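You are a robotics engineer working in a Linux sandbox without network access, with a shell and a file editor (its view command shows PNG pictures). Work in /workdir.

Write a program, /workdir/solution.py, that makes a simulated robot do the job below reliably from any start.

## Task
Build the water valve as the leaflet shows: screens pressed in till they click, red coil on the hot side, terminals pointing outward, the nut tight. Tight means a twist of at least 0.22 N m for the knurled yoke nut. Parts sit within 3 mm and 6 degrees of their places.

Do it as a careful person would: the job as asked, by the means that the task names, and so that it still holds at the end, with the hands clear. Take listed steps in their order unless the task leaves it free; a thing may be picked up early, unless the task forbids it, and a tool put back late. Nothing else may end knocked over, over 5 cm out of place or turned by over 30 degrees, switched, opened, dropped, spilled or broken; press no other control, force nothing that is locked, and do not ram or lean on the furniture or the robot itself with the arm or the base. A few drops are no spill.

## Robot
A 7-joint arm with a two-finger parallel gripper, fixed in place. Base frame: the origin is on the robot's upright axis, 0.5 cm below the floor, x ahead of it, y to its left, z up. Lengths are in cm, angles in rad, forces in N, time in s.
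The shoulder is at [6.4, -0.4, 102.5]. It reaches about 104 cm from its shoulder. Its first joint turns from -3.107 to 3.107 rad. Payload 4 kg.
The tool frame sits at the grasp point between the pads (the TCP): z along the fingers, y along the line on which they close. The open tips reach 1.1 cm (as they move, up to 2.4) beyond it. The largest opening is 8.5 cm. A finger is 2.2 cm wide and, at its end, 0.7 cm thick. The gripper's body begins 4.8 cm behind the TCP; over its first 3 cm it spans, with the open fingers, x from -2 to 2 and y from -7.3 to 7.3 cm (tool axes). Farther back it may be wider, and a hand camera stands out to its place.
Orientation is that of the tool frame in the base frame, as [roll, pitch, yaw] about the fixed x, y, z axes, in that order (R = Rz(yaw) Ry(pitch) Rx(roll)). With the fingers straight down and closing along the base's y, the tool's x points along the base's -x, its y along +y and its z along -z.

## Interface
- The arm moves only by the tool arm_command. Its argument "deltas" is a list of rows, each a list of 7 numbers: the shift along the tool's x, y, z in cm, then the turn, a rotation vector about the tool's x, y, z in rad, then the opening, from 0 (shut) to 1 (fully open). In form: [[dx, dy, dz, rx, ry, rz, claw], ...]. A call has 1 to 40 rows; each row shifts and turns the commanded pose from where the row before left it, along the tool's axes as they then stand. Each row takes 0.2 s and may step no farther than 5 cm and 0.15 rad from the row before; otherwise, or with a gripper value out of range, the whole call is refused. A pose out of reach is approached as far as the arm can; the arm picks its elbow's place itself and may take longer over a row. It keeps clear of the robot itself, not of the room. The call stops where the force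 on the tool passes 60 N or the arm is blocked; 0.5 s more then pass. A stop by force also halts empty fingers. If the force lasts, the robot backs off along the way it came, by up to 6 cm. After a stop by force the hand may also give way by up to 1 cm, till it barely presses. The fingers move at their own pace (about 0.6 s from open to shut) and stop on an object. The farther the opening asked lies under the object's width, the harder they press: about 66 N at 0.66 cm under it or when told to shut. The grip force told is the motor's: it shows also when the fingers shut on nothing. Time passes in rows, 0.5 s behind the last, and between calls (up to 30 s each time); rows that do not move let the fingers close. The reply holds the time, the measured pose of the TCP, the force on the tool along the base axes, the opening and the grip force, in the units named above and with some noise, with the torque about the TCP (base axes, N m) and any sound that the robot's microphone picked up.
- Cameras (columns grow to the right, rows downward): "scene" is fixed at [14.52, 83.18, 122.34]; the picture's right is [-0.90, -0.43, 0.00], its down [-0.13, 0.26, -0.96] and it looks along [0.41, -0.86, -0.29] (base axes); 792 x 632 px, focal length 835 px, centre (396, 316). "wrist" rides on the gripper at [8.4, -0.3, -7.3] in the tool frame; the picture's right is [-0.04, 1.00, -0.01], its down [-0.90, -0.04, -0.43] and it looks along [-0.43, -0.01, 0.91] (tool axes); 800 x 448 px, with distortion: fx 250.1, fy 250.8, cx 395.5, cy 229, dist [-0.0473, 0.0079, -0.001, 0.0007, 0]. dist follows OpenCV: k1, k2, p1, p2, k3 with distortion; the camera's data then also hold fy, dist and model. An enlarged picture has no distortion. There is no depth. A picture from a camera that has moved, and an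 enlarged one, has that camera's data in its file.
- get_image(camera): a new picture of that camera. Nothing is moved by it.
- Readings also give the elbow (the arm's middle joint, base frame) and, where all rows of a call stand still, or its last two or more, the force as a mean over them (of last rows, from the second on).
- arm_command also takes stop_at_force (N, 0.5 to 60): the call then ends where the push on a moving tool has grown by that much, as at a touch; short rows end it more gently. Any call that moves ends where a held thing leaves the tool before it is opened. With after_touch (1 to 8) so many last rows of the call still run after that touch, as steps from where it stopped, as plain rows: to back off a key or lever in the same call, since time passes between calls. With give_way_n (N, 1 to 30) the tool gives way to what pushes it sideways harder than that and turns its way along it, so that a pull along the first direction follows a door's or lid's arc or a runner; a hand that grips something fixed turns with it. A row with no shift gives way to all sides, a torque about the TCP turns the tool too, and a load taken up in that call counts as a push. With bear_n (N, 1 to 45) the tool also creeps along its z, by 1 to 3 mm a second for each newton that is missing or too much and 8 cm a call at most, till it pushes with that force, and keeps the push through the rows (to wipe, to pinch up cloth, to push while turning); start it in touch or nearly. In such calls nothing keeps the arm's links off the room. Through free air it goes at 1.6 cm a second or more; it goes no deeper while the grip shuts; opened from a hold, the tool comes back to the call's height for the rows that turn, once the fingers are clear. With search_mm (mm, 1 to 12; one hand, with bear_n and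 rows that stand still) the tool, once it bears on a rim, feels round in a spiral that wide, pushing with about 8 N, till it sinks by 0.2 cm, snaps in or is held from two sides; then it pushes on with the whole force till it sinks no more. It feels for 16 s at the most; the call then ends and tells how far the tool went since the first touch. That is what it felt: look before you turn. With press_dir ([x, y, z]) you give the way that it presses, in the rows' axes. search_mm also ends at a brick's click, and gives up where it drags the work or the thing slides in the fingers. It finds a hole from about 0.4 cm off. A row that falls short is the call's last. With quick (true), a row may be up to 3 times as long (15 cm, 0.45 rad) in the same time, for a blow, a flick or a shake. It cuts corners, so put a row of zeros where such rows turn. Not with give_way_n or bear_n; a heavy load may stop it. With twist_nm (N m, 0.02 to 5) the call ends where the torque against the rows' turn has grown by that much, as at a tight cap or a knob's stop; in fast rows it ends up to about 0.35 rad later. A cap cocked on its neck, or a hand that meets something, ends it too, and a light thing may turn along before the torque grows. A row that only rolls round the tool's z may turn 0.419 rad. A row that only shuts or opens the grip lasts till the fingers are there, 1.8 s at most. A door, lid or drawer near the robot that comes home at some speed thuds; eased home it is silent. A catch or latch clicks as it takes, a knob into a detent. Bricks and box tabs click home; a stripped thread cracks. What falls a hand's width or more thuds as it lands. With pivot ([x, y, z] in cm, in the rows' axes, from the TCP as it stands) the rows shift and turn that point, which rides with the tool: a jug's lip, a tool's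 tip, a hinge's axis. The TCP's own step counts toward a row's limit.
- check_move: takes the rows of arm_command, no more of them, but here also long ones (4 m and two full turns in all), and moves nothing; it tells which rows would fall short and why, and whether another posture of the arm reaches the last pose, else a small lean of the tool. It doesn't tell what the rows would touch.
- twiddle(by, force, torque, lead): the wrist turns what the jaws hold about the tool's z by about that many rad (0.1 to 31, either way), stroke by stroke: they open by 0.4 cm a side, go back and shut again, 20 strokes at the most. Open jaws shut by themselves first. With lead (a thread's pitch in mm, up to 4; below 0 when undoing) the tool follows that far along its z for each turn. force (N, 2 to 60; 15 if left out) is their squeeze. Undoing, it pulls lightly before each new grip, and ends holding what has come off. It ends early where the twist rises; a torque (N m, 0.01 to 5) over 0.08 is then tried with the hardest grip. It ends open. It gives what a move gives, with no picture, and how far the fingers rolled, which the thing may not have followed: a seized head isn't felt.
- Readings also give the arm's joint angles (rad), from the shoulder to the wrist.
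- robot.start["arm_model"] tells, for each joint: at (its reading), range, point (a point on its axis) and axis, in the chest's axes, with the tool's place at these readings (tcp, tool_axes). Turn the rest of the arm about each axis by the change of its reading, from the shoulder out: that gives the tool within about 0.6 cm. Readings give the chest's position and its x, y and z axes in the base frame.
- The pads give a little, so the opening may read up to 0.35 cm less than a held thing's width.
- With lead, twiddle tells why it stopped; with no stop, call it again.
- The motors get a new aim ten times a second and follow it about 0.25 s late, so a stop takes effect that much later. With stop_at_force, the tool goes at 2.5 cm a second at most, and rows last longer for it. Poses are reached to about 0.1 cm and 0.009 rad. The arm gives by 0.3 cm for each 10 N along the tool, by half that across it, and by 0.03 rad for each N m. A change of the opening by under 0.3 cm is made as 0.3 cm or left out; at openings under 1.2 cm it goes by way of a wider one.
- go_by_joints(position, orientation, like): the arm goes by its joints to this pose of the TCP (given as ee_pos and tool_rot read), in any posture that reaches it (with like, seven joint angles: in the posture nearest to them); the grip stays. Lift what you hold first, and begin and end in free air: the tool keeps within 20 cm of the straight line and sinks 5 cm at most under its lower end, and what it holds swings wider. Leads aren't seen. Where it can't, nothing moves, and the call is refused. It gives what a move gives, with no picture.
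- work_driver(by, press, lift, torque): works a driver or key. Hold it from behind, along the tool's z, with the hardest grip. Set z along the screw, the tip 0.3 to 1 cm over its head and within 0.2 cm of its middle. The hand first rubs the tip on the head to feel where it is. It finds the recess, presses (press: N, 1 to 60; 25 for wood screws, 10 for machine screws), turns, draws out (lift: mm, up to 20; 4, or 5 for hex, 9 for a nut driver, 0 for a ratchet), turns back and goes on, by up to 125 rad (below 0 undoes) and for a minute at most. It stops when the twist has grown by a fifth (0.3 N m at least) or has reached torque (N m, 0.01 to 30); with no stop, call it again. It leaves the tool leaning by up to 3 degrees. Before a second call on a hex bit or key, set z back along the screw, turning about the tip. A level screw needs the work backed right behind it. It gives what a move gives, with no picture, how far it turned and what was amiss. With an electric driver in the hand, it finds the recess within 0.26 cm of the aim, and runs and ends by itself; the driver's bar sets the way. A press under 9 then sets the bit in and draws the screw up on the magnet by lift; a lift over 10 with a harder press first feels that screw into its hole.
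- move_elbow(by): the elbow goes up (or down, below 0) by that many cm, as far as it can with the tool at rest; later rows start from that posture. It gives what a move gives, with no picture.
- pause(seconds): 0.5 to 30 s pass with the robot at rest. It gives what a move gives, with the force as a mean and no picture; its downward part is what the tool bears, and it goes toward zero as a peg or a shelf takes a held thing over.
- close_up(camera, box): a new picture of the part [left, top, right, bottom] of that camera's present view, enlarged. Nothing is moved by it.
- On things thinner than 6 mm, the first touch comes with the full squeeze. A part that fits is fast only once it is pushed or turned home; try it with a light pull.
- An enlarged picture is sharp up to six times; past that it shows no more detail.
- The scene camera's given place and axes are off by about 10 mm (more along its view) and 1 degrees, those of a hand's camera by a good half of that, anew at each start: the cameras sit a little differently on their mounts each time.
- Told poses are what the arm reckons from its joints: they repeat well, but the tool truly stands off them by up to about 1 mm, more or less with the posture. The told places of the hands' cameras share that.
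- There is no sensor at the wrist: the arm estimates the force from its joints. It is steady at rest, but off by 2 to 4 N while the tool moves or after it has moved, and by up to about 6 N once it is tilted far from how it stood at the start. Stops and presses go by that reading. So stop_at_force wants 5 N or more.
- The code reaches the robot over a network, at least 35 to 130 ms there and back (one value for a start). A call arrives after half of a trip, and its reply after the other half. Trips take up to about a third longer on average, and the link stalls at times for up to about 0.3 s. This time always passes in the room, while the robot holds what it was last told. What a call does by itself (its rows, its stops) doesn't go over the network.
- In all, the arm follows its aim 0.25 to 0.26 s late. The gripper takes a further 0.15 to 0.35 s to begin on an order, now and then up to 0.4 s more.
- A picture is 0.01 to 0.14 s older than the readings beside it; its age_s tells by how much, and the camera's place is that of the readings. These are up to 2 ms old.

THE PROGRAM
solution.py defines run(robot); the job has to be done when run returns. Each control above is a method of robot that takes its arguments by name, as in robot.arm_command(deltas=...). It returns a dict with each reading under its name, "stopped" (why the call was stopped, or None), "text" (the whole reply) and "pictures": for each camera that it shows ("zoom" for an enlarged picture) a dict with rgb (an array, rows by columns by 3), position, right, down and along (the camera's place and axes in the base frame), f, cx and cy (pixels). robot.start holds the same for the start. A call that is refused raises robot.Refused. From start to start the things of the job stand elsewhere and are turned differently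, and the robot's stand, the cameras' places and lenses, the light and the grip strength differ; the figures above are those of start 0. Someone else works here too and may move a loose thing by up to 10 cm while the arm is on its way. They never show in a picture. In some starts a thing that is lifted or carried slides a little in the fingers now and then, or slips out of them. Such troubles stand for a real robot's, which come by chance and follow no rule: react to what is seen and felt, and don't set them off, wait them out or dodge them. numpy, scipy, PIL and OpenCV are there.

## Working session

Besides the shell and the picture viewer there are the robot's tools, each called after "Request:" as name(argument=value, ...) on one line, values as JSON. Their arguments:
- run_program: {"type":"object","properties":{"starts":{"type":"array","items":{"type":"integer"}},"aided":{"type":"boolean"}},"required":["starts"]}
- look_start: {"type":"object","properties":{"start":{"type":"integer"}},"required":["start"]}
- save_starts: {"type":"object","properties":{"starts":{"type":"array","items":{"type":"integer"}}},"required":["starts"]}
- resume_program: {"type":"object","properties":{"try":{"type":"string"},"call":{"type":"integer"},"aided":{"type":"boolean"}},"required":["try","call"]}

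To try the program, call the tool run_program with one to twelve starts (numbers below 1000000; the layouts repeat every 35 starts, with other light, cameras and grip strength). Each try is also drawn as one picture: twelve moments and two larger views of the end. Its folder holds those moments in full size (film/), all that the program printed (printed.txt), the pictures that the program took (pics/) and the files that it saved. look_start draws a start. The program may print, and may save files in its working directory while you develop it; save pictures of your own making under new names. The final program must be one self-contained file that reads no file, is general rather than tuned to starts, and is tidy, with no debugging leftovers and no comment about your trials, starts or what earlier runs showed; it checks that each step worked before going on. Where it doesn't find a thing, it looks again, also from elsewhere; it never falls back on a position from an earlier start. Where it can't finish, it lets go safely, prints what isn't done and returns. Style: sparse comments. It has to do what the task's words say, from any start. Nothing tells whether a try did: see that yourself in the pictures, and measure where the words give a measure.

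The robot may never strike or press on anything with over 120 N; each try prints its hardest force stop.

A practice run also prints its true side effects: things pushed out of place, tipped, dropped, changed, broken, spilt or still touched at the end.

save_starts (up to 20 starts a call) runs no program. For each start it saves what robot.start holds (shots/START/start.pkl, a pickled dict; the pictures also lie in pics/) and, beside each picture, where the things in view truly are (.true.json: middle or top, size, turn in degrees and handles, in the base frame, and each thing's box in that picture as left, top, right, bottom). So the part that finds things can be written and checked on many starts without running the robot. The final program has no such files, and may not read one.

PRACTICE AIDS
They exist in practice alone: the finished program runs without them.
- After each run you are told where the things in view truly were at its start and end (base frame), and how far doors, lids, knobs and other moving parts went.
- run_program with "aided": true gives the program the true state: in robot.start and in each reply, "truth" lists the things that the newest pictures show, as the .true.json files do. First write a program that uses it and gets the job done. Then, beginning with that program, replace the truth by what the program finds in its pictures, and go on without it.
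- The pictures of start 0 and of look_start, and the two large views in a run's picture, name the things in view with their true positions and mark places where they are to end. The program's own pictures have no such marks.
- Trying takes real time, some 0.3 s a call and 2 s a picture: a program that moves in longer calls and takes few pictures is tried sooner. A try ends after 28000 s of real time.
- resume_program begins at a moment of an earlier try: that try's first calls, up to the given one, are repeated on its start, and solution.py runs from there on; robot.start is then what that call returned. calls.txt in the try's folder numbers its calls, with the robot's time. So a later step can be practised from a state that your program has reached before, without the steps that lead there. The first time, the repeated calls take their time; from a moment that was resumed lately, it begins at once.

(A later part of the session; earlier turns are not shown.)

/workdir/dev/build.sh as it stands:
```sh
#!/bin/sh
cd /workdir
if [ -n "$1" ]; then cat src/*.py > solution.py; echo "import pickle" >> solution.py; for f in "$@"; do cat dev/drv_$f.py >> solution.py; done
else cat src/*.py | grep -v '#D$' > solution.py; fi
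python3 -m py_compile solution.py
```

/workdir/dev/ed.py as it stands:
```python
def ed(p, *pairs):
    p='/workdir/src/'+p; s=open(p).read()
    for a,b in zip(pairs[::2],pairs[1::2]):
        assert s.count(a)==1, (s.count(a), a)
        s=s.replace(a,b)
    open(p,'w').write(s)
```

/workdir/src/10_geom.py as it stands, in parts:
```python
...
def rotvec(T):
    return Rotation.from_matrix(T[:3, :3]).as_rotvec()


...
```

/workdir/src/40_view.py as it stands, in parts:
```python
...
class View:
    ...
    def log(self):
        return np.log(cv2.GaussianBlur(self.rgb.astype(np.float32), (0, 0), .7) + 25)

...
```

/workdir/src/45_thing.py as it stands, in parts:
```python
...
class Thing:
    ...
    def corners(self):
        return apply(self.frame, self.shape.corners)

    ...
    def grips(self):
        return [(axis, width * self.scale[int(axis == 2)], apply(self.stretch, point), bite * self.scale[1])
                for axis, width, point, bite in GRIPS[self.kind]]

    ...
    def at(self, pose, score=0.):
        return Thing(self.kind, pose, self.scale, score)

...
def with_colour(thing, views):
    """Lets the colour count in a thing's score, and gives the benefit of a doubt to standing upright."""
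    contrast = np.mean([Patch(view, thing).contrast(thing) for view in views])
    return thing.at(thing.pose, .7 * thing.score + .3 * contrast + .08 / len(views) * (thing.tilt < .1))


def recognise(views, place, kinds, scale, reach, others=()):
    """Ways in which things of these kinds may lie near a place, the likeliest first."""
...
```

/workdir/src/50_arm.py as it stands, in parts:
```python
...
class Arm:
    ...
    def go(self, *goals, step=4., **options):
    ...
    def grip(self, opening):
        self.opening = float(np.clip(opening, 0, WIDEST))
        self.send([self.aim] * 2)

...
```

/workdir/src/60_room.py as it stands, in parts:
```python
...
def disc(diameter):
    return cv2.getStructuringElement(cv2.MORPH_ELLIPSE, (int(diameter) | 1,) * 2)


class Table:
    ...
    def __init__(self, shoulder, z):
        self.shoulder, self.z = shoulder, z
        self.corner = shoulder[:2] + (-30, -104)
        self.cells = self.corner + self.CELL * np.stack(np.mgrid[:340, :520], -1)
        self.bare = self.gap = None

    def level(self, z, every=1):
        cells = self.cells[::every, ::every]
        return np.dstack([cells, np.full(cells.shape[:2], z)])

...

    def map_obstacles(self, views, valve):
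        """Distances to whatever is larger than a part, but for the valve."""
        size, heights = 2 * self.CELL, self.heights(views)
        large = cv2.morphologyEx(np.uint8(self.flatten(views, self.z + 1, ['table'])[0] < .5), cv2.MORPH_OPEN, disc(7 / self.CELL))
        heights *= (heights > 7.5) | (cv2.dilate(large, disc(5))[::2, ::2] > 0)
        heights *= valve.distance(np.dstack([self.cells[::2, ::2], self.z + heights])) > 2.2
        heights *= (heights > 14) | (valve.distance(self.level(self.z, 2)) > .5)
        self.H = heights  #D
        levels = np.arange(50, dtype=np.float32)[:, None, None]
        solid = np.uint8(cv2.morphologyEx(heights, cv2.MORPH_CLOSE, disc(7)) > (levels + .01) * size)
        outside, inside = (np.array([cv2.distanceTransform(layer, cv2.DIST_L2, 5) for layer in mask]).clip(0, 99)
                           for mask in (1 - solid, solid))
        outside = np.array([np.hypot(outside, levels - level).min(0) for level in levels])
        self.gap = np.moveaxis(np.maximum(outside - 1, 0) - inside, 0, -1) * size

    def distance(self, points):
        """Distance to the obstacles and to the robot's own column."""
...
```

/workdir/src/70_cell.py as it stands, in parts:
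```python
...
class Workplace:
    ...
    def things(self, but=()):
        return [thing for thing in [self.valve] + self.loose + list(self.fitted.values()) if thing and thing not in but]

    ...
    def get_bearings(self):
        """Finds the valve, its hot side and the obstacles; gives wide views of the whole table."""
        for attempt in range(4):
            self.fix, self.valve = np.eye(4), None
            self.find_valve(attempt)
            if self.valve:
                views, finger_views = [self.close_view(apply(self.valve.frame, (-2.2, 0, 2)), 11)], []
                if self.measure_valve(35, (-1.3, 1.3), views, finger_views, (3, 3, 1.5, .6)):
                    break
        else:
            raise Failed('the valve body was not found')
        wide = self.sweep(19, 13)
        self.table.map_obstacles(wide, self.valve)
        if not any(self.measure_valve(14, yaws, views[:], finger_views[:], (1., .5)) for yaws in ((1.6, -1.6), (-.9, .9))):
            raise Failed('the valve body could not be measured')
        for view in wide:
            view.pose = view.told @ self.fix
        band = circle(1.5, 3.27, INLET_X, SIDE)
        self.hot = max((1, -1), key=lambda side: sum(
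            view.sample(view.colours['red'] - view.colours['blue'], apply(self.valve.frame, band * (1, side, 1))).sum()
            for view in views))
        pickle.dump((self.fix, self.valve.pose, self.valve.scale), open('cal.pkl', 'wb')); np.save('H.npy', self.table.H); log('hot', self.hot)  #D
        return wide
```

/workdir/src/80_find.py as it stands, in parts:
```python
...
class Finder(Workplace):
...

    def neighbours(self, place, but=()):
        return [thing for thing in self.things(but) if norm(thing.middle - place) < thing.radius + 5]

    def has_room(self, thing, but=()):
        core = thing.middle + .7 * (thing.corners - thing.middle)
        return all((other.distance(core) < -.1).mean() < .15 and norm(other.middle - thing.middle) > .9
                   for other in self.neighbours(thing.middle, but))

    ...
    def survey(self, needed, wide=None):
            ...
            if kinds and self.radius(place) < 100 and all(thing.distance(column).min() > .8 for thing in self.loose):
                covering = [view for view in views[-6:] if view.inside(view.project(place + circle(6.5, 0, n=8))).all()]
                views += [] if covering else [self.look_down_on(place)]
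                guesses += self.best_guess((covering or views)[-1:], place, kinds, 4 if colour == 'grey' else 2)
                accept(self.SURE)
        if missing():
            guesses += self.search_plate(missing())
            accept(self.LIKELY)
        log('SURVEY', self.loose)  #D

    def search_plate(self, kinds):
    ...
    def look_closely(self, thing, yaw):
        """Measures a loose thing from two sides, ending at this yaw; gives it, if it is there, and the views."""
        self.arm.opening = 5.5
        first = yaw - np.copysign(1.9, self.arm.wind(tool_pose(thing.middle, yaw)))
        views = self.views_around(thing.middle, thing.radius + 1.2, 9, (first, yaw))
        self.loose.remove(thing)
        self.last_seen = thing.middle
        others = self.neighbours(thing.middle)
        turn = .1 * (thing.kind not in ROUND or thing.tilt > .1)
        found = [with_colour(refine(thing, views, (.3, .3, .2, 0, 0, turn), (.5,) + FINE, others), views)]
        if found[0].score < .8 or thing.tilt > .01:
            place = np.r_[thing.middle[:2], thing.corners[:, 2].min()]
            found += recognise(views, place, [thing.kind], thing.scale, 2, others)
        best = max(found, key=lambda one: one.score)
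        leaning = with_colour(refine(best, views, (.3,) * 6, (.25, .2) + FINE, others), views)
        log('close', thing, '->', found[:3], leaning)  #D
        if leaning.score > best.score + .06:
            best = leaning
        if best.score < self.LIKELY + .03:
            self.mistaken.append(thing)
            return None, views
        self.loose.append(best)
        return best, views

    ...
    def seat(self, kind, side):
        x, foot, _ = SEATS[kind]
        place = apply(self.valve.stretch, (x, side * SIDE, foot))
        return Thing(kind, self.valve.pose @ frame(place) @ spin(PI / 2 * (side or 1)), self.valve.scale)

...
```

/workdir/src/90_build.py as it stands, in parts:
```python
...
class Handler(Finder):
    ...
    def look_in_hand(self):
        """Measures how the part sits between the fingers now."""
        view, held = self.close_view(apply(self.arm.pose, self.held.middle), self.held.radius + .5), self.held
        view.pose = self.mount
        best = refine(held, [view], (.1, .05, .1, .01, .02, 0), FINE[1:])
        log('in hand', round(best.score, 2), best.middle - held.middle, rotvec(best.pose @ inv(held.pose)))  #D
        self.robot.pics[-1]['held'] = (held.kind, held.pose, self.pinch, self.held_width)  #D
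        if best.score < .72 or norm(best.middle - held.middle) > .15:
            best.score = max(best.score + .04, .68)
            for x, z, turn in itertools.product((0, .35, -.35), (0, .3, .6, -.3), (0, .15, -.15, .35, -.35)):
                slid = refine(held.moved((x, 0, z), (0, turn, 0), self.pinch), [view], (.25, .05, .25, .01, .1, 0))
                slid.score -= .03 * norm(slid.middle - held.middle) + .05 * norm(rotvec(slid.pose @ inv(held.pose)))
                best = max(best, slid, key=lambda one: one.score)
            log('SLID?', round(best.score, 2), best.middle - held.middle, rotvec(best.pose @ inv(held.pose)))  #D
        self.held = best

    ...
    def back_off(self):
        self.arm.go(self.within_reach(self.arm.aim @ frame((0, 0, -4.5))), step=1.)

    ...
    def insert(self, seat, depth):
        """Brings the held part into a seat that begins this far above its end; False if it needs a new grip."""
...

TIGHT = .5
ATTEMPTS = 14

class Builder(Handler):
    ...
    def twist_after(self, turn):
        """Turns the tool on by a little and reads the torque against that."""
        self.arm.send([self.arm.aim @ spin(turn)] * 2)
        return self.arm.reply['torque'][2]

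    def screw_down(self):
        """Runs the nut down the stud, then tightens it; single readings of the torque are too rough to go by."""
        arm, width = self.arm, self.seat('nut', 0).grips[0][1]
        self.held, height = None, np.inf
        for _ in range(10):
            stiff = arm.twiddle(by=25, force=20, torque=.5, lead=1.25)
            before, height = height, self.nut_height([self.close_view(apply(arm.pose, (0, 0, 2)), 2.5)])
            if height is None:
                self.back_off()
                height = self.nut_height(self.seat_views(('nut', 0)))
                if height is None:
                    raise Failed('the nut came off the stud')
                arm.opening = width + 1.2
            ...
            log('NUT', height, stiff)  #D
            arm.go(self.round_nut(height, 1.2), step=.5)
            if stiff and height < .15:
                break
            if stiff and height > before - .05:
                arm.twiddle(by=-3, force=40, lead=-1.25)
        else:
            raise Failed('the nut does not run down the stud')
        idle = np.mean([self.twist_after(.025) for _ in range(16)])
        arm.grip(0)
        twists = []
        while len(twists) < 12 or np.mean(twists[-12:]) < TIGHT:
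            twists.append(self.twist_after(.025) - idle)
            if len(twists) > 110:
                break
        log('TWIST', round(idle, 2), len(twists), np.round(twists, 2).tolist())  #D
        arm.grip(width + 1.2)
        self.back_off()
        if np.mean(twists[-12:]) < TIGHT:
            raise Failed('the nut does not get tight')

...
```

```bash
cd /workdir && for s in 0 3 4 8; do echo "== $s"; grep -n -E '^TWIST|^NUT|MISHAP|twiddle' runs/014_start$s/log.txt | cut -c1-330 | tail -12; done; cat tmp/t21.py
```

```text
== 0
143:MISHAP the fingers did not close on the screen
587:# 425 twiddle 0 {'by': 25, 'force': 20, 'torque': 0.5, 'lead': 1.25} 815.0 [63.41, -0.12, 95.09] F [-1.5, 1.4, 1.0] Tz 0.06 w 4.24 0.1 q7 -2.887 el 133 fingers rolled: 17.279 strokes: 6
594:NUT 0.3222927693838926 None
596:# 428 twiddle 0 {'by': 25, 'force': 20, 'torque': 0.5, 'lead': 1.25} 887.9 [63.36, -0.1, 94.85] F [-1.3, 0.3, -0.4] Tz 0.07 w 4.4 0.0 q7 -2.862 el 132 fingers rolled: 16.93 strokes: 6
603:NUT 0.0474231686285691 None
605:# 431 twiddle 0 {'by': 25, 'force': 20, 'torque': 0.5, 'lead': 1.25} 913.9 [63.35, -0.13, 94.8] F [0.2, 0.9, 0.1] Tz -0.02 w 4.29 0.0 q7 0.298 el 134 fingers rolled: 1.798 strokes: 3 stopped: the twist at the wrist rose to the torque asked for
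612:NUT 0.02473487796997631 the twist at the wrist rose to the torque asked for
669:TWIST 0.2 38 [0.57, -0.18, 0.21, 0.27, 0.47, 0.3, 0.28, 0.26, 0.7, 0.25, 0.72, 0.01, 0.66, -0.01, 0.33, -0.03, 0.43, 0.48, 0.38, 0.29, 0.95, -0.22, -0.34, 0.05, 0.14, 0.02, 0.87, 0.62, 0.03, 0.24, 0.79, 0.07, 0.97, -0.27, 0.93, 0.92, 0.24, 0.59]
== 3
527:# 371 twiddle 0 {'by': 25, 'force': 20, 'torque': 0.5, 'lead': 1.25} 826.9 [61.5, 9.43, 93.89] F [-0.3, -0.2, 0.9] Tz -0.04 w 4.56 0.0 q7 -0.614 el 135 fingers rolled: 11.205 strokes: 6 stopped: the twist at the wrist rose to the torque asked for
534:NUT 0.05006770295881324 the twist at the wrist rose to the torque asked for
664:TWIST 0.16 111 [0.46, 0.31, 0.48, 0.17, 0.4, 0.3, 0.25, 0.07, 0.25, 0.05, 0.07, 0.15, -0.16, -0.02, -0.04, 0.15, 0.13, 0.03, 0.06, 0.1, 0.1, 0.18, 0.35, 0.23, 0.31, 0.54, 0.25, 0.47, 0.39, 0.51, 0.65, 0.5, 0.29, 0.34, 0.3, 0.33, 0.52, 0.27, 0.25, 0.21, 0.25, 0.17, 0.21, 0.37, 0.16, 0.26, 0.23, 0.18, 0.2, 0.08, 0.11, 0.1, 0.0
667:MISHAP the nut does not get tight
739:MISHAP the nut was not found
760:# 563 twiddle 0 {'by': 25, 'force': 20, 'torque': 0.5, 'lead': 1.25} 1094.0 [61.37, 9.45, 93.77] F [1.2, -0.2, 0.8] Tz 0.21 w 4.48 0.1 q7 -0.545 el 135 fingers rolled: 1.536 strokes: 4 stopped: the twist at the wrist rose to the torque asked for
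767:NUT 0.06151426619408085 the twist at the wrist rose to the torque asked for
897:TWIST 0.12 111 [0.33, 0.12, 0.25, 0.27, 0.38, 0.37, 0.46, 0.52, 0.67, 0.56, 0.61, 0.37, 0.67, 0.53, 0.24, 0.53, 0.25, 0.25, 0.25, 0.37, 0.11, 0.31, 0.12, 0.01, 0.08, 0.12, 0.04, -0.13, 0.19, 0.21, 0.23, 0.41, 0.48, 0.3, 0.55, 0.33, 0.22, 0.35, 0.39, 0.54, 0.51, 0.44, 0.35, 0.36, 0.33, 0.15, 0.18, 0.22, 0.26, 0.11, 0.22, 0.08
900:MISHAP the nut does not get tight
921:# 709 twiddle 0 {'by': 25, 'force': 20, 'torque': 0.5, 'lead': 1.25} 1262.7 [61.42, 9.46, 93.71] F [1.0, -0.9, 1.0] Tz 0.04 w 4.52 0.0 q7 0.927 el 134 fingers rolled: 0.017 strokes: 2 stopped: the twist at the wrist rose to the torque asked for
928:NUT 0.03330077798064224 the twist at the wrist rose to the torque asked for
1002:TWIST 0.04 55 [0.49, 0.63, 0.47, 0.67, 0.57, 0.4, 0.47, 0.47, 0.43, 0.41, 0.41, 0.29, 0.23, 0.3, 0.37, 0.22, 0.14, 0.07, 0.13, -0.01, 0.05, 0.29, 0.31, 0.38, 0.33, 0.52, 0.56, 0.58, 0.35, 0.47, 0.29, 0.45, 0.11, 0.27, 0.23, 0.17, 0.22, 0.11, 0.15, 0.15, -0.18, 0.14, 0.22, 0.15, 0.11, 0.4, 0.37, 0.57, 0.63, 0.59, 0.7, 0.74, 
== 4
761:# 547 twiddle 0 {'by': 25, 'force': 20, 'torque': 0.5, 'lead': 1.25} 1069.6 [73.82, 7.56, 77.29] F [3.4, 2.0, -0.8] Tz -0.14 w 3.92 0.0 q7 -1.25 el 119 fingers rolled: 2.059 strokes: 3 stopped: it turns too hard, or the strokes slip, at about 0.43 N m
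768:NUT 0.04705200206574034 it turns too hard, or the strokes slip, at about 0.43 N m
898:TWIST 0.03 111 [0.39, 0.19, 0.4, 0.43, 0.3, 0.4, 0.23, 0.31, 0.36, 0.32, 0.43, 0.38, 0.31, 0.32, 0.25, 0.36, 0.36, 0.25, 0.3, 0.28, 0.36, 0.29, 0.33, 0.32, 0.36, 0.28, 0.18, 0.25, 0.38, 0.31, 0.25, 0.27, 0.39, 0.2, 0.16, 0.25, 0.06, 0.16, 0.28, 0.4, 0.31, 0.41, 0.33, 0.43, 0.48, 0.46, 0.46, 0.26, 0.56, 0.44, 0.2, 0.42, 0.36,
901:MISHAP the nut does not get tight
979:MISHAP stopped in row 15: the held thing left the tool; the commanded pose is now the measured one
1000:# 744 twiddle 0 {'by': 25, 'force': 20, 'torque': 0.5, 'lead': 1.25} 1335.4 [73.81, 7.6, 77.66] F [-0.3, 0.9, -1.3] Tz -0.14 w 3.92 0.1 q7 0.993 el 118 stops so far: 1 fingers rolled: 0.0 strokes: 2 stopped: the twist at the wrist rose to the torque asked for
1007:NUT 0.11992091638053637 the twist at the wrist rose to the torque asked for
1137:TWIST -0.1 111 [0.25, 0.3, 0.32, 0.47, 0.49, 0.4, 0.65, 0.73, 0.45, 0.34, 0.37, 0.51, 0.59, 0.56, 0.41, 0.42, 0.47, 0.43, 0.38, 0.5, 0.51, 0.48, 0.45, 0.38, 0.52, 0.27, 0.37, 0.3, 0.39, 0.26, 0.38, 0.45, 0.49, 0.27, 0.49, 0.55, 0.34, 0.46, 0.26, 0.17, 0.45, 0.36, 0.16, 0.41, 0.18, 0.25, 0.19, 0.42, 0.34, 0.33, 0.33, 0.24, 0
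1140:MISHAP the nut does not get tight
1161:# 890 twiddle 0 {'by': 25, 'force': 20, 'torque': 0.5, 'lead': 1.25} 1503.0 [73.83, 7.7, 77.62] F [1.4, 1.6, -1.7] Tz -0.07 w 3.89 0.1 q7 1.007 el 118 stops so far: 1 fingers rolled: 0.017 strokes: 2 stopped: the twist at the wrist rose to the torque asked for
1168:NUT 0.04407877057290932 the twist at the wrist rose to the torque asked for
1202:TWIST -0.09 15 [0.21, 0.28, 0.26, 0.37, 0.45, 0.36, 0.45, 0.47, 0.57, 0.64, 0.68, 0.6, 0.46, 0.56, 0.46]
== 8
436:MISHAP the fingers met something beside the red coil
468:MISHAP the fingers met something beside the red coil
500:MISHAP the fingers met something beside the red coil
668:# 478 twiddle 0 {'by': 25, 'force': 20, 'torque': 0.5, 'lead': 1.25} 1023.3 [64.6, -2.57, 85.99] F [2.1, -0.7, -0.9] Tz 0.07 w 4.28 0.0 q7 -2.796 el 128 fingers rolled: 17.279 strokes: 6
675:NUT 0.5146951942772517 None
677:# 481 twiddle 0 {'by': 25, 'force': 20, 'torque': 0.5, 'lead': 1.25} 1096.6 [64.55, -2.58, 85.9] F [1.4, -0.3, -1.9] Tz 0.09 w 4.45 0.0 q7 -2.752 el 128 fingers rolled: 16.93 strokes: 6
684:NUT 0.20077151626594514 None
686:# 484 twiddle 0 {'by': 25, 'force': 20, 'torque': 0.5, 'lead': 1.25} 1150.6 [64.55, -2.6, 85.4] F [1.5, -0.8, -0.3] Tz 0.06 w 4.35 0.0 q7 -1.841 el 130 fingers rolled: 9.599 strokes: 5 stopped: the twist at the wrist rose to the torque asked for
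693:NUT 0.02045937885397109 the twist at the wrist rose to the torque asked for
767:TWIST 0.15 55 [0.47, 0.37, 0.42, 0.41, 0.37, 0.28, 0.29, 0.27, 0.22, 0.57, 0.25, 0.58, 0.38, 0.27, 0.28, 0.51, 0.54, 0.52, 0.3, 0.28, 0.52, 0.3, 0.45, 0.41, 0.2, 0.2, 0.08, 0.26, 0.35, 0.31, 0.5, 0.34, 0.67, 0.34, 0.18, 0.71, 0.38, 0.13, 0.1, 0.6, 0.6, 0.4, 0.26, 0.49, 0.81, 0.24, 0.84, 0.33, 0.65, 0.28, 0.38, 0.52, 0.53, 0.
import pickle,sys,re
for s in range(10):
    d=f'/workdir/runs/014_start{s}'; P=pickle.load(open(d+'/pics.pkl','rb')); L=open(d+'/log.txt').read().split('\n')
    first=[int(l.split()[1]) for l in L if ' twiddle ' in l][0]
    ev=[]; last=None
    for l in L:
        if l.startswith('#') and int(l.split()[1])>=first:
            if ' PIC ' in l:
                t=[t for t in P[int(l.split()[3])]['truth'] or [] if 'nut' in t['name']]
                if t and (t[0]['yaw'],t[0]['centre'][2])!=last: last=(t[0]['yaw'],t[0]['centre'][2]); ev.append(last)
            elif 'twiddle' in l: ev.append('tw'+l.split('rolled: ')[1].split()[0])
            else: g=l.split(' w ')[1].split()[:2]
        elif l.startswith('TWIST'): ev.append(f'STEP {round(int(l.split()[2])*1.432)}deg {g}')
    print(s,*ev[4:])
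```

```bash
cd /workdir && cat > tmp/e1.py <<'EOF'
import sys; sys.path.insert(0,'dev')
from ed import ed
ed('60_room.py',
"self.bare = self.gap = None", "self.bare = self.relief = self.gap = None",
'''    def map_obstacles(self, views, valve):
        """Distances to whatever is larger than a part, but for the valve."""
        size, heights = 2 * self.CELL, self.heights(views)
''','''    def map_obstacles(self, views):
        """Keeps the heights of whatever is larger than a part."""
        heights = self.heights(views)
''',
'''        heights *= (heights > 7.5) | (cv2.dilate(large, disc(5))[::2, ::2] > 0)
        heights *= valve.distance(np.dstack([self.cells[::2, ::2], self.z + heights])) > 2.2
        heights *= (heights > 14) | (valve.distance(self.level(self.z, 2)) > .5)
        self.H = heights  #D
''','''        self.relief = heights * ((heights > 7.5) | (cv2.dilate(large, disc(5))[::2, ::2] > 0))

    def leave_out(self, things, margin):
        """Strikes things of known shape from the obstacles, and works out the distances to the rest."""
        size, heights = 2 * self.CELL, self.relief
        for thing in things:
            heights *= thing.distance(np.dstack([self.cells[::2, ::2], self.z + heights])) > margin
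            low, high = np.sort(thing.corners[:, 2])[[0, -1]]
            heights *= (self.z + heights > high + 2 * margin) | (thing.distance(self.level(low, 2)) > .5)
''')
ed('70_cell.py',
"        self.table.map_obstacles(wide, self.valve)\n","        self.table.map_obstacles(wide)\n        self.table.leave_out([self.valve], 2.2)\n",
"self.table.H","self.table.relief")
ed('80_find.py',
"        log('SURVEY', self.loose)  #D\n","        self.table.leave_out(self.loose, 1.3)\n        log('SURVEY', self.loose)  #D\n",
'''            found += recognise(views, place, [thing.kind], thing.scale, 2, others)
        best = max(found, key=lambda one: one.score)
''','''            found += filter(self.has_room, recognise(views, place, [thing.kind], thing.scale, 2, others))
        best = max(found, key=lambda one: one.score + .03 * (one is found[0]))
''',
"def has_room(self, thing, but=()):","def has_room(self, thing):",
"for other in self.neighbours(thing.middle, but))","for other in self.neighbours(thing.middle))",
'''    def neighbours(self, place, but=()):
        return [thing for thing in self.things(but) if''','''    def neighbours(self, place):
        return [thing for thing in self.things() if''')
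ed('45_thing.py',
"return thing.at(thing.pose, .7 * thing.score + .3 * contrast + .08 / len(views) * (thing.tilt < .1))",
"score = max(.7 * thing.score + .3 * contrast, thing.score - .12 if len(views) > 1 else 0)\n    return thing.at(thing.pose, score + .08 / len(views) * (thing.tilt < .1))")
ed('90_build.py',
"TIGHT = .5\n","TIGHT = .22\n",
'''    def screw_down(self):
        """Runs the nut down the stud, then tightens it; single readings of the torque are too rough to go by."""
        arm, width = self.arm, self.seat('nut', 0).grips[0][1]
        self.held, height = None, np.inf
''','''    def tighten(self):
        """Turns in short strokes till their mean torque is clearly enough; single readings are too rough to go by."""
        arm, twists = self.arm, []
        start, opening = arm.aim, arm.opening
        for _ in range(12):
            idle = [self.twist_after(.02) for _ in range(5)]
            arm.grip(0)
            loaded = [self.twist_after(.02) for _ in range(14)]
            arm.grip(opening)
            idle += [self.twist_after(.02) for _ in range(5)]
            twists.append(np.mean(loaded[3:]) - np.mean(idle))
            log('TWIST', np.round(twists, 2), np.round(idle, 2).tolist(), np.round(loaded, 2).tolist())  #D
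            if any(np.mean(twists[-n:]) > TIGHT + .28 / np.sqrt(n) for n in range(2, len(twists) + 1)):
                return True
            arm.go(start)
        return False

    def screw_down(self):
        """Runs the nut down the stud and tightens it."""
        arm, width = self.arm, self.seat('nut', 0).grips[0][1]
        self.held, self.last_seen, height = None, self.valve.middle, np.inf
''',
'''        idle = np.mean([self.twist_after(.025) for _ in range(16)])
        arm.grip(0)
        twists = []
        while len(twists) < 12 or np.mean(twists[-12:]) < TIGHT:
            twists.append(self.twist_after(.025) - idle)
            if len(twists) > 110:
                break
        log('TWIST', round(idle, 2), len(twists), np.round(twists, 2).tolist())  #D
        arm.grip(width + 1.2)
        self.back_off()
        if np.mean(twists[-12:]) < TIGHT:
''','''        tight = self.tighten()
        self.back_off()
        if not tight:
''')
EOF
python3 tmp/e1.py; cat tmp/t22.py; python3 tmp/t22.py 014 2>&1 | tail -50
```

```text
exec(open('/workdir/dev/lib.py').read())
# true in-hand offsets versus the estimate
for d in sorted(glob.glob(f'/workdir/runs/{sys.argv[1]}_start*')):
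    s=int(d.split('start')[1]); run=d; w=Workplace(Fake(run)); w.fix,pose,sc=pickle.load(open(run+'/cal.pkl','rb'))
    P=pickle.load(open(run+'/pics.pkl','rb')); F=sorted(glob.glob(run+'/pics/*.png'),key=lambda f:int(os.path.basename(f).split('_')[0]))[2:]
    L=open(d+'/log.txt').read().split('\n')
    for i,l in enumerate(L):
        if l.startswith('in hand'):
            k=int(L[i-1].split()[3]); p=P[k]; v=View(rawpic(F[k])); tool=v.told@inv(w.told_mount)
            t=Thing(p['held'][0],p['held'][1],sc); m=apply(t.frame,(t.shape.corners.min(0)+t.shape.corners.max(0))/2)
            c=[q for q in p['truth'] if KN.get(q['name'],q['name'])==t.kind and norm(apply(inv(tool),q['centre'])-m)<3]
            off=apply(inv(tool),c[0]['centre'])-m if c else np.ones(3)*9
            if (norm(off)>.2 and c) or (c and abs(c[0]['tilt']-np.degrees(t.at(tool@t.pose).tilt))>2) or L[i+1].startswith('SLID'):
                print(s,k,t.kind[:6],'TRUE',off.round(2) if c else '-',c[0]['tilt'] if c else '',round(np.degrees(t.at(tool@t.pose).tilt)),'|',l.split()[2],L[i+1][6:].replace('  ',' ') if L[i+1].startswith('SLID') else '')
0 81 diaphr TRUE [-0.05 -0.04 -0.06] 0 0 | 0.53 0.68 [-0.037 -0.006 -0.017] [-0.  -0.001 0.  ]
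0 85 diaphr TRUE [-0.09 -0.04  0.01] 1 0 | 0.71 0.78 [-0.007 -0.  -0.012] [-0.  -0.081 0.  ]
1 66 diaphr TRUE [-0.12 -0.07  0.08] 8 0 | 0.62 0.72 [ 0.119 0.004 -0.09 ] [-0.  -0.157 0.  ]
1 69 diaphr TRUE [-0.02 -0.01  0.07] 1 0 | 0.51 0.68 [-0.064 0.004 -0.04 ] [ 0.   0.001 -0.  ]
1 73 diaphr TRUE [-0.17  0.01  0.1 ] 2 0 | 0.6 0.77 [-0.214 0.002 0.17 ] [-0.   0.107 -0.  ]
2 64 diaphr TRUE -  0 | 0.53 0.68 [ 0.017 -0.004 -0.001] [0.  0.002 0.  ]
2 68 diaphr TRUE [ 0.19 -0.09  0.01] 1 0 | 0.49 0.68 [ 0.035 -0.   0.01 ] [-0.   0.001 -0.  ]
2 84 guide TRUE [ 0.06 -0.08 -0.18] 0 0 | 0.92 
3 67 diaphr TRUE [ 0.04 -0.01 -0.02] 0 0 | 0.53 0.68 [-0.012 0.006 0.002] [ 0.  -0.001 0.  ]
3 71 diaphr TRUE [-0.06  0.01  0.1 ] 1 0 | 0.52 0.68 [-0.015 0.012 -0.017] [ 0.   0.001 -0.  ]
4 58 screen TRUE [-0.07  0.03  0.21] 0 0 | 0.88 
4 66 diaphr TRUE [-0.01  0.05  0.16] 2 0 | 0.48 0.68 [0.043 0.001 0.018] [-0.   0.001 0.  ]
4 70 diaphr TRUE [ 0.3  -0.01  0.15] 3 0 | 0.52 0.71 [-0.033 -0.018 0.515] [0.  0.323 0.  ]
4 108 plunge TRUE [-0.01  0.02  0.14] 2 0 | 0.68 0.74 [-0.175 0.018 0.377] [-0.005 0.034 -0.  ]
4 126 red co TRUE [0.03 0.11 0.22] 2 0 | 0.66 0.85 [ 0.007 -0.018 0.327] [-0.  -0.021 -0.  ]
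5 59 screen TRUE [0.08 0.05 0.06] 0 0 | 0.71 0.76 [-0.115 -0.006 0.208] [ 0.  -0.005 0.  ]
5 63 screen TRUE [ 0.08 -0.07  0.24] 0 0 | 0.91 
5 67 diaphr TRUE [-0.14  0.05  0.11] 1 0 | 0.58 0.68 [-0.042 0.  -0.041] [-0.   0.002 0.  ]
5 71 diaphr TRUE [ 0.04 -0.04  0.21] 0 0 | 0.57 0.74 [-0.115 -0.   0.384] [-0.   0.122 -0.  ]
6 68 diaphr TRUE [-0.04  0.02  0.02] 0 0 | 0.45 0.68 [-0.049 0.002 -0.025] [-0. -0. 0.]
6 72 diaphr TRUE [ 0.02 -0.02  0.11] 0 0 | 0.54 0.68 [-0.043 0.002 -0.047] [0.  0.002 0.  ]
7 65 diaphr TRUE [ 0.09 -0.04  0.03] 2 0 | 0.57 0.72 [-0.243 0.011 0.351] [-0.   0.163 -0.  ]
7 69 diaphr TRUE [-0.09 -0.06  0.03] 1 0 | 0.5 0.68 [-0.055 0.014 -0.02 ] [-0.001 -0.002 0.  ]
8 68 diaphr TRUE [-0.01 -0.   -0.1 ] 1 0 | 0.44 0.68 [-0.078 -0.005 -0.05 ] [-0. 0. 0.]
8 72 diaphr TRUE [-0.02  0.02  0.  ] 0 0 | 0.35 0.68 [-0.028 -0.002 -0.019] [-0.001 -0.   0.  ]
8 88 guide TRUE [-0.01  0.06 -0.19] 0 0 | 0.87 
9 68 diaphr TRUE [ 0.07 -0.07  0.08] 0 0 | 0.56 0.68 [-0.008 -0.014 0.011] [-0.  -0.001 -0.  ]
9 74 diaphr TRUE [-0.01 -0.03  0.  ] 1 0 | 0.41 0.74 [-0.303 -0.003 0.466] [0.  0.356 0.  ]
```

```bash
cd /workdir && cat > tmp/e2.py <<'EOF'
import sys; sys.path.insert(0,'dev')
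from ed import ed
ed('90_build.py',
'''"""Measures how the part sits between the fingers now."""''','''"""Measures how the part sits between the fingers now. Squeezed rubber matches its shape only poorly."""''',
"best.score = max(best.score + .04, .68)","best.score = max(best.score + .04, .8 if held.kind == 'diaphragm' else .68)",
'''                slid.score -= .03 * norm(slid.middle - held.middle) + .05 * norm(rotvec(slid.pose @ inv(held.pose)))
''','''                shift, swing = slid.middle - held.middle, rotvec(slid.pose @ inv(held.pose))
                slid.score -= .03 * norm(shift) + .2 * norm(np.cross(shift, self.arm.pose[2, :3])) + .1 * norm(swing)
''')
EOF
python3 tmp/e2.py; sed -i 's/\$(grep ^TWIST \$d\/log.txt | cut -d\[ -f1 | tr .\\n. . .)/$(grep ^TWIST $d\/log.txt | tail -1 | cut -d] -f1)/' dev/sum.sh; cat dev/sum.sh; dev/build.sh log main
```

```text
#!/bin/bash
# usage: dev/sum.sh RUN
for d in $(ls -d /workdir/runs/$1_start* | sort -V); do
echo "== $(basename $d) $(tail -1 $d/log.txt | cut -c1-60) | $(tail -1 $d/printed.txt 2>/dev/null| cut -c1-90) | guesses $(grep -c ^guess $d/log.txt) | $(grep ^TWIST $d/log.txt | tail -1 | cut -d] -f1)"
awk '/^=====/{st=$2 $3 $4} /^MISHAP|^SET DOWN|^askew|^lowered [123]|REFUSED|^POSTURE|heard: (thud|crack)/{print "   " NR, st, substr($0,1,110)}' $d/log.txt | head -${2:-14}
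done
```

Request:
run_program(starts=[15,16,19,20,22,26,27,28,29,34], aided=true)

```text
start 15: the program ran to its end; ended at 982 s after 520 calls; force stops 0; side effects: none; picture: runs/015_start15/film.png
truly, at the start (base frame, cm): diaphragm middle [53.8, 21.1, 69.7], turned 26.0 degrees; plunger middle [63.4, 14.3, 70.6], turned -71.0 degrees; plunger guide middle [68.2, 13.7, 71.5], turned 6.0 degrees; red coil middle [66.3, 19.0, 70.2], turned 144.0 degrees; diaphragm middle [69.9, 29.5, 69.7], turned -67.0 degrees; plunger middle [62.9, 10.5, 70.6], turned 146.0 degrees; plunger guide middle [82.4, 24.7, 71.5], turned -107.0 degrees; blue coil middle [61.2, -4.4, 70.2], turned -38.0 degrees; coil yoke middle [80.6, -17.0, 69.5], turned -58.0 degrees; inlet screen middle [68.3, -12.2, 69.9], turned -129.0 degrees; inlet screen middle [81.2, 10.8, 69.9], turned 36.0 degrees; knurled yoke nut middle [77.3, -7.3, 70.1], turned -16.0 degrees; lid middle [67.9, -27.3, 81.4], turned 119.0 degrees; stain powder tub middle [67.9, -27.3, 75.2], turned 119.0 degrees
truly, at the end (base frame, cm): plunger guide middle [73.8, 6.9, 74.4], turned 84.0 degrees; red coil middle [73.8, 7.5, 74.8], turned 94.0 degrees; plunger guide middle [74.2, 1.7, 74.4], turned 153.0 degrees; blue coil middle [74.3, 1.1, 74.8], turned -85.0 degrees; coil yoke middle [73.9, 4.4, 76.4], turned 95.0 degrees; inlet screen middle [69.4, 6.6, 73.8], turned -86.0 degrees; inlet screen middle [69.7, 1.4, 73.8], turned -87.0 degrees; knurled yoke nut middle [74.0, 4.3, 77.3], turned -108.0 degrees; plunger rack middle [63.1, 12.4, 69.6], turned -97.0 degrees; lid middle [67.9, -27.3, 81.4], turned 119.0 degrees

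start 16: the program ran to its end; ended at 1280 s after 681 calls; force stops 0; side effects: none; picture: runs/015_start16/film.png
truly, at the start (base frame, cm): diaphragm middle [42.2, 5.8, 74.4], turned -47.0 degrees; plunger middle [45.1, 19.4, 75.4], turned -103.0 degrees; plunger guide middle [47.8, 33.7, 76.3], turned -10.0 degrees; red coil middle [57.7, 27.2, 74.9], turned -96.0 degrees; diaphragm middle [47.9, -11.6, 74.4], turned -34.0 degrees; plunger middle [48.2, 15.6, 75.4], turned -90.0 degrees; plunger guide middle [53.7, -12.2, 76.3], turned -150.0 degrees; blue coil middle [48.6, 2.0, 74.9], turned 68.0 degrees; coil yoke middle [33.4, 9.3, 74.1], turned -97.0 degrees; inlet screen middle [68.9, -5.3, 74.6], turned 163.0 degrees; inlet screen middle [52.8, 10.5, 75.0], turned 35.0 degrees; knurled yoke nut middle [38.7, 51.3, 74.8], turned -65.0 degrees
truly, at the end (base frame, cm): plunger guide middle [61.5, 14.8, 79.6], turned 40.0 degrees; red coil middle [61.4, 15.5, 80.1], turned 95.0 degrees; plunger guide middle [62.0, 8.1, 79.6], turned 140.0 degrees; blue coil middle [62.2, 7.2, 80.1], turned -85.0 degrees; coil yoke middle [61.8, 11.5, 81.9], turned -84.0 degrees; inlet screen middle [56.2, 7.7, 79.0], turned 95.0 degrees; inlet screen middle [55.6, 14.3, 79.0], turned 95.0 degrees; knurled yoke nut middle [61.7, 11.5, 82.9], turned -163.0 degrees; plunger rack middle [46.6, 17.5, 74.3], turned -51.0 degrees

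start 19: the program ran to its end; ended at 954 s after 453 calls; force stops 0; side effects: none; picture: runs/015_start19/film.png
truly, at the start (base frame, cm): diaphragm middle [59.9, 3.2, 72.6], turned -61.0 degrees; plunger middle [49.5, 37.4, 73.5], turned -57.0 degrees; plunger guide middle [52.8, 20.6, 74.4], turned -38.0 degrees; red coil middle [72.9, -12.9, 73.0], turned -164.0 degrees; diaphragm middle [63.5, 28.8, 72.6], turned -135.0 degrees; plunger middle [51.1, 33.0, 73.5], turned -122.0 degrees; plunger guide middle [63.8, 35.3, 74.4], turned -48.0 degrees; blue coil middle [74.0, 43.7, 73.0], turned 126.0 degrees; coil yoke middle [42.9, 19.7, 72.3], turned 173.0 degrees; inlet screen middle [47.7, 3.7, 72.7], turned -84.0 degrees; inlet screen middle [49.3, 26.0, 72.7], turned 109.0 degrees; knurled yoke nut middle [74.0, 22.6, 73.0], turned -175.0 degrees
truly, at the end (base frame, cm): plunger guide middle [64.9, 20.0, 77.6], turned 98.0 degrees; red coil middle [65.0, 20.8, 78.0], turned 91.0 degrees; plunger guide middle [65.1, 13.5, 77.6], turned -166.0 degrees; blue coil middle [65.1, 12.7, 78.0], turned -89.0 degrees; coil yoke middle [65.1, 16.8, 79.8], turned -89.0 degrees; inlet screen middle [59.5, 13.5, 77.0], turned -89.0 degrees; inlet screen middle [59.4, 19.9, 77.0], turned 91.0 degrees; knurled yoke nut middle [65.0, 16.8, 80.7], turned 110.0 degrees; plunger rack middle [50.3, 35.2, 72.4], turned -70.0 degrees

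start 20: the program ran to its end; ended at 891 s after 466 calls; force stops 0; side effects: none; picture: runs/015_start20/film.png
truly, at the start (base frame, cm): diaphragm middle [67.4, 23.9, 68.3], turned -108.0 degrees; plunger middle [52.8, 27.2, 69.2], turned -147.0 degrees; plunger guide middle [49.3, 7.3, 70.1], turned -147.0 degrees; red coil middle [62.3, 39.3, 68.7], turned -2.0 degrees; diaphragm middle [41.3, 30.9, 68.3], turned 47.0 degrees; plunger middle [52.9, 22.8, 69.2], turned -53.0 degrees; plunger guide middle [56.8, -12.6, 70.1], turned 175.0 degrees; blue coil middle [45.4, -0.5, 68.7], turned -100.0 degrees; coil yoke middle [45.7, 17.9, 68.0], turned -164.0 degrees; inlet screen middle [64.5, 17.8, 68.4], turned -120.0 degrees; inlet screen middle [45.2, -16.0, 68.4], turned -129.0 degrees; knurled yoke nut middle [42.9, -31.2, 68.7], turned 28.0 degrees; spray bottle middle [61.9, -34.0, 80.4], turned 74.0 degrees
truly, at the end (base frame, cm): plunger guide middle [63.5, 6.5, 73.3], turned -74.0 degrees; red coil middle [63.6, 7.2, 73.7], turned 88.0 degrees; plunger guide middle [63.3, 0.4, 73.3], turned 98.0 degrees; blue coil middle [63.3, -0.3, 73.7], turned -92.0 degrees; coil yoke middle [63.5, 3.5, 75.5], turned -92.0 degrees; inlet screen middle [58.3, 6.6, 72.7], turned -91.0 degrees; inlet screen middle [58.1, 0.6, 72.7], turned 88.0 degrees; knurled yoke nut middle [63.4, 3.4, 76.4], turned -132.0 degrees; valve leaflet middle [81.0, 1.2, 79.7], turned -95.0 degrees; plunger rack middle [52.9, 25.0, 68.1], turned -89.0 degrees

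start 22: the program ran to its end; ended at 38 s after 16 calls; force stops 0; side effects: none; picture: runs/015_start22/film.png
truly, at the start (base frame, cm): diaphragm middle [40.6, 33.0, 82.5], turned -118.0 degrees; plunger middle [52.0, 33.5, 83.5], turned 104.0 degrees; plunger guide middle [48.5, 15.0, 84.4], turned -74.0 degrees; red coil middle [73.5, 45.6, 83.0], turned -27.0 degrees; diaphragm middle [77.6, 27.1, 82.5], turned -42.0 degrees; plunger middle [53.0, 29.0, 83.5], turned 16.0 degrees; plunger guide middle [64.5, 27.9, 84.4], turned 180.0 degrees; blue coil middle [75.9, 14.3, 83.0], turned 155.0 degrees; coil yoke middle [49.6, -17.5, 82.3], turned 150.0 degrees; inlet screen middle [54.7, -9.1, 82.7], turned 18.0 degrees; inlet screen middle [57.0, 23.6, 82.7], turned -40.0 degrees; knurled yoke nut middle [48.5, -0.1, 82.9], turned 44.0 degrees
truly, at the end (base frame, cm): diaphragm middle [40.6, 33.0, 82.5], turned -118.0 degrees; plunger middle [52.0, 33.5, 83.5], turned 104.0 degrees; plunger guide middle [48.5, 15.0, 84.4], turned -74.0 degrees; red coil middle [73.5, 45.6, 83.0], turned -27.0 degrees; diaphragm middle [77.6, 27.1, 82.5], turned -42.0 degrees; plunger middle [53.0, 29.0, 83.5], turned 16.0 degrees; plunger guide middle [64.5, 27.9, 84.4], turned 180.0 degrees; blue coil middle [75.9, 14.3, 83.0], turned 155.0 degrees; coil yoke middle [49.6, -17.5, 82.3], turned 150.0 degrees; inlet screen middle [54.7, -9.1, 82.7], turned 18.0 degrees; inlet screen middle [57.0, 23.6, 82.7], turned -40.0 degrees; knurled yoke nut middle [48.5, -0.1, 82.9], turned 44.0 degrees; plunger rack middle [52.5, 31.3, 82.4], turned -77.0 degrees
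Stopped: the arm did not get there. Not done: screen, screen, diaphragm, diaphragm, plunger, plunger, guide, guide, red coil, blue coil, yoke, nut

start 26: the program ran to its end; ended at 920 s after 416 calls; force stops 0; side effects: none; picture: runs/015_start26/film.png
truly, at the start (base frame, cm): diaphragm middle [70.3, 8.9, 70.3], turned 175.0 degrees; plunger middle [52.6, 21.3, 71.3], turned 167.0 degrees; plunger guide middle [38.6, 24.4, 72.3], turned 113.0 degrees; red coil middle [41.6, 32.8, 70.8], turned 60.0 degrees; diaphragm middle [48.9, 35.1, 70.3], turned -144.0 degrees; plunger middle [49.5, 18.2, 71.3], turned 82.0 degrees; plunger guide middle [46.6, 0.5, 72.3], turned 107.0 degrees; blue coil middle [38.0, -8.0, 70.8], turned -102.0 degrees; coil yoke middle [42.5, 7.7, 70.1], turned -36.0 degrees; inlet screen middle [58.0, 32.6, 70.5], turned -39.0 degrees; inlet screen middle [40.9, -27.0, 70.5], turned 68.0 degrees; knurled yoke nut middle [52.2, -11.8, 70.8], turned 28.0 degrees; wood stain tin middle [58.9, -26.2, 75.1], turned 177.0 degrees
truly, at the end (base frame, cm): plunger guide middle [59.3, -2.5, 75.6], turned -11.0 degrees; red coil middle [59.7, 4.2, 76.0], turned 87.0 degrees; plunger guide middle [59.6, 3.5, 75.6], turned -163.0 degrees; blue coil middle [59.2, -3.1, 76.0], turned -93.0 degrees; coil yoke middle [59.4, 0.5, 77.8], turned 87.0 degrees; inlet screen middle [54.5, 3.8, 74.9], turned 86.0 degrees; inlet screen middle [54.1, -2.2, 74.9], turned 87.0 degrees; knurled yoke nut middle [59.5, 0.5, 78.8], turned -54.0 degrees; plunger rack middle [51.1, 19.7, 70.2], turned -136.0 degrees; wood stain tin middle [58.9, -26.2, 75.1], turned 177.0 degrees

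start 27: the program ran to its end; ended at 856 s after 421 calls; force stops 0; side effects: none; picture: runs/015_start27/film.png
truly, at the start (base frame, cm): diaphragm middle [40.4, 42.8, 80.7], turned -176.0 degrees; plunger middle [52.0, 32.6, 81.7], turned -119.0 degrees; plunger guide middle [36.2, 32.4, 82.6], turned 171.0 degrees; red coil middle [53.5, 38.1, 81.2], turned -65.0 degrees; diaphragm middle [36.6, 4.9, 80.7], turned 135.0 degrees; plunger middle [50.8, 28.1, 81.7], turned 94.0 degrees; plunger guide middle [55.7, 22.1, 82.6], turned -165.0 degrees; blue coil middle [39.6, 12.8, 81.2], turned -166.0 degrees; coil yoke middle [41.6, 20.6, 80.4], turned -136.0 degrees; inlet screen middle [63.6, -0.7, 80.9], turned -104.0 degrees; inlet screen middle [47.3, 12.7, 80.9], turned 160.0 degrees; knurled yoke nut middle [68.5, 23.6, 81.1], turned 152.0 degrees; oil can middle [55.3, -18.9, 89.6], turned 48.0 degrees
truly, at the end (base frame, cm): diaphragm middle [63.3, 7.7, 83.7], turned 68.0 degrees; plunger guide middle [63.3, 7.7, 85.9], turned 42.0 degrees; red coil middle [62.7, 14.9, 86.3], turned 96.0 degrees; plunger guide middle [62.7, 14.1, 85.9], turned -100.0 degrees; blue coil middle [63.4, 6.9, 86.3], turned -85.0 degrees; coil yoke middle [63.0, 10.9, 88.1], turned -85.0 degrees; inlet screen middle [57.8, 7.2, 85.2], turned 96.0 degrees; inlet screen middle [57.2, 13.6, 85.4], turned 39.0 degrees; knurled yoke nut middle [63.0, 10.9, 89.1], turned -75.0 degrees; oil can middle [55.3, -18.9, 89.6], turned 48.0 degrees; plunger rack middle [51.4, 30.4, 80.6], turned -105.0 degrees

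start 28: the program ran to its end; ended at 1520 s after 841 calls; force stops 0; side effects: none; picture: runs/015_start28/film.png
truly, at the start (base frame, cm): diaphragm middle [37.7, 68.4, 71.4], turned -43.0 degrees; plunger middle [37.3, 42.3, 72.3], turned -136.0 degrees; plunger guide middle [29.4, 16.4, 73.2], turned 7.0 degrees; red coil middle [46.0, 50.4, 71.8], turned -147.0 degrees; diaphragm middle [55.4, 45.2, 71.4], turned -128.0 degrees; plunger middle [39.8, 38.8, 72.3], turned 158.0 degrees; plunger guide middle [66.7, 26.1, 73.2], turned 109.0 degrees; blue coil middle [37.8, 20.0, 71.8], turned 123.0 degrees; coil yoke middle [49.7, 10.6, 71.1], turned -146.0 degrees; inlet screen middle [55.6, 9.5, 71.5], turned 7.0 degrees; inlet screen middle [65.1, 19.5, 71.5], turned 42.0 degrees; knurled yoke nut middle [29.5, 34.0, 71.8], turned 52.0 degrees; lid middle [31.3, 55.3, 85.6], turned -39.0 degrees; plunger rack middle [38.5, 40.6, 71.2], turned -54.0 degrees; penetrating oil can middle [31.3, 55.3, 78.5], turned -39.0 degrees; valve leaflet middle [66.8, 54.5, 84.4], turned -41.0 degrees
truly, at the end (base frame, cm): plunger guide middle [52.4, 30.1, 76.4], turned -67.0 degrees; red coil middle [47.5, 34.7, 76.8], turned 136.0 degrees; plunger guide middle [48.1, 34.2, 76.4], turned -145.0 degrees; blue coil middle [37.8, 20.0, 71.8], turned 123.0 degrees; coil yoke middle [49.7, 10.6, 71.1], turned -146.0 degrees; inlet screen middle [48.9, 26.5, 75.8], turned -44.0 degrees; inlet screen middle [44.7, 30.5, 75.8], turned 137.0 degrees; knurled yoke nut middle [29.5, 34.0, 71.8], turned 52.0 degrees; lid middle [31.3, 55.3, 85.6], turned -39.0 degrees; penetrating oil can middle [31.3, 55.3, 78.5], turned -39.0 degrees; lid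 middle [21.9, 77.5, 83.5], turned 95.0 degrees; plunger rack middle [38.5, 40.6, 71.2], turned -54.0 degrees; stain powder tub middle [21.9, 77.5, 77.1], turned 95.0 degrees
Stopped: the arm did not get there. Not done: diaphragm, plunger, guide, red coil, blue coil, yoke, nut

start 29: the program ran to its end; ended at 1029 s after 563 calls; force stops 0; side effects: none; picture: runs/015_start29/film.png
truly, at the start (base frame, cm): diaphragm middle [89.0, -25.2, 75.5], turned -148.0 degrees; plunger middle [70.8, -32.6, 76.4], turned 6.0 degrees; plunger guide middle [47.4, -22.3, 77.3], turned 152.0 degrees; red coil middle [34.1, -35.1, 76.0], turned 125.0 degrees; diaphragm middle [62.9, -23.1, 75.5], turned -109.0 degrees; plunger middle [66.5, -32.7, 76.4], turned 116.0 degrees; plunger guide middle [40.3, -33.2, 77.3], turned -20.0 degrees; blue coil middle [66.7, -42.1, 76.0], turned -106.0 degrees; coil yoke middle [37.5, -67.0, 75.3], turned -27.0 degrees; inlet screen middle [74.6, -23.6, 75.7], turned 79.0 degrees; inlet screen middle [39.9, -49.9, 75.7], turned -83.0 degrees; knurled yoke nut middle [43.9, -27.1, 75.9], turned -129.0 degrees; plunger rack middle [68.6, -32.6, 75.4], turned -178.0 degrees
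truly, at the end (base frame, cm): plunger guide middle [52.5, -42.3, 80.5], turned 51.0 degrees; red coil middle [57.6, -37.9, 80.9], turned 41.0 degrees; plunger guide middle [57.1, -38.4, 80.5], turned 66.0 degrees; blue coil middle [51.9, -42.8, 80.9], turned -139.0 degrees; coil yoke middle [54.8, -40.4, 82.6], turned -139.0 degrees; inlet screen middle [49.2, -38.4, 79.9], turned 40.0 degrees; inlet screen middle [53.7, -34.5, 79.9], turned 41.0 degrees; knurled yoke nut middle [54.8, -40.3, 83.5], turned -124.0 degrees

start 34: the program ran to its end; ended at 955 s after 530 calls; force stops 0; side effects: none; picture: runs/015_start34/film.png
truly, at the start (base frame, cm): diaphragm middle [50.9, 11.6, 76.9], turned -131.0 degrees; plunger middle [70.7, 33.9, 77.9], turned 89.0 degrees; plunger guide middle [63.9, 28.5, 78.9], turned -136.0 degrees; red coil middle [46.3, -14.4, 77.4], turned -117.0 degrees; diaphragm middle [79.4, 34.5, 76.9], turned -159.0 degrees; plunger middle [68.8, 29.8, 77.9], turned -102.0 degrees; plunger guide middle [64.0, 18.9, 78.9], turned -78.0 degrees; blue coil middle [62.9, 33.6, 77.4], turned -36.0 degrees; coil yoke middle [57.8, -15.6, 76.6], turned -29.0 degrees; inlet screen middle [78.1, -14.0, 77.0], turned 154.0 degrees; inlet screen middle [61.9, -5.3, 77.0], turned 33.0 degrees; knurled yoke nut middle [49.6, 44.5, 77.3], turned -140.0 degrees; spray bottle middle [66.9, -33.8, 90.2], turned 12.0 degrees
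truly, at the end (base frame, cm): plunger guide middle [73.4, 5.8, 82.3], turned 100.0 degrees; red coil middle [74.0, 12.8, 82.8], turned 85.0 degrees; plunger guide middle [73.9, 12.0, 82.3], turned -8.0 degrees; blue coil middle [73.4, 5.0, 82.8], turned -95.0 degrees; coil yoke middle [73.7, 8.9, 84.7], turned 85.0 degrees; inlet screen middle [68.0, 6.2, 81.6], turned 85.0 degrees; inlet screen middle [68.5, 12.4, 81.6], turned 85.0 degrees; knurled yoke nut middle [73.7, 8.8, 85.7], turned 165.0 degrees
```

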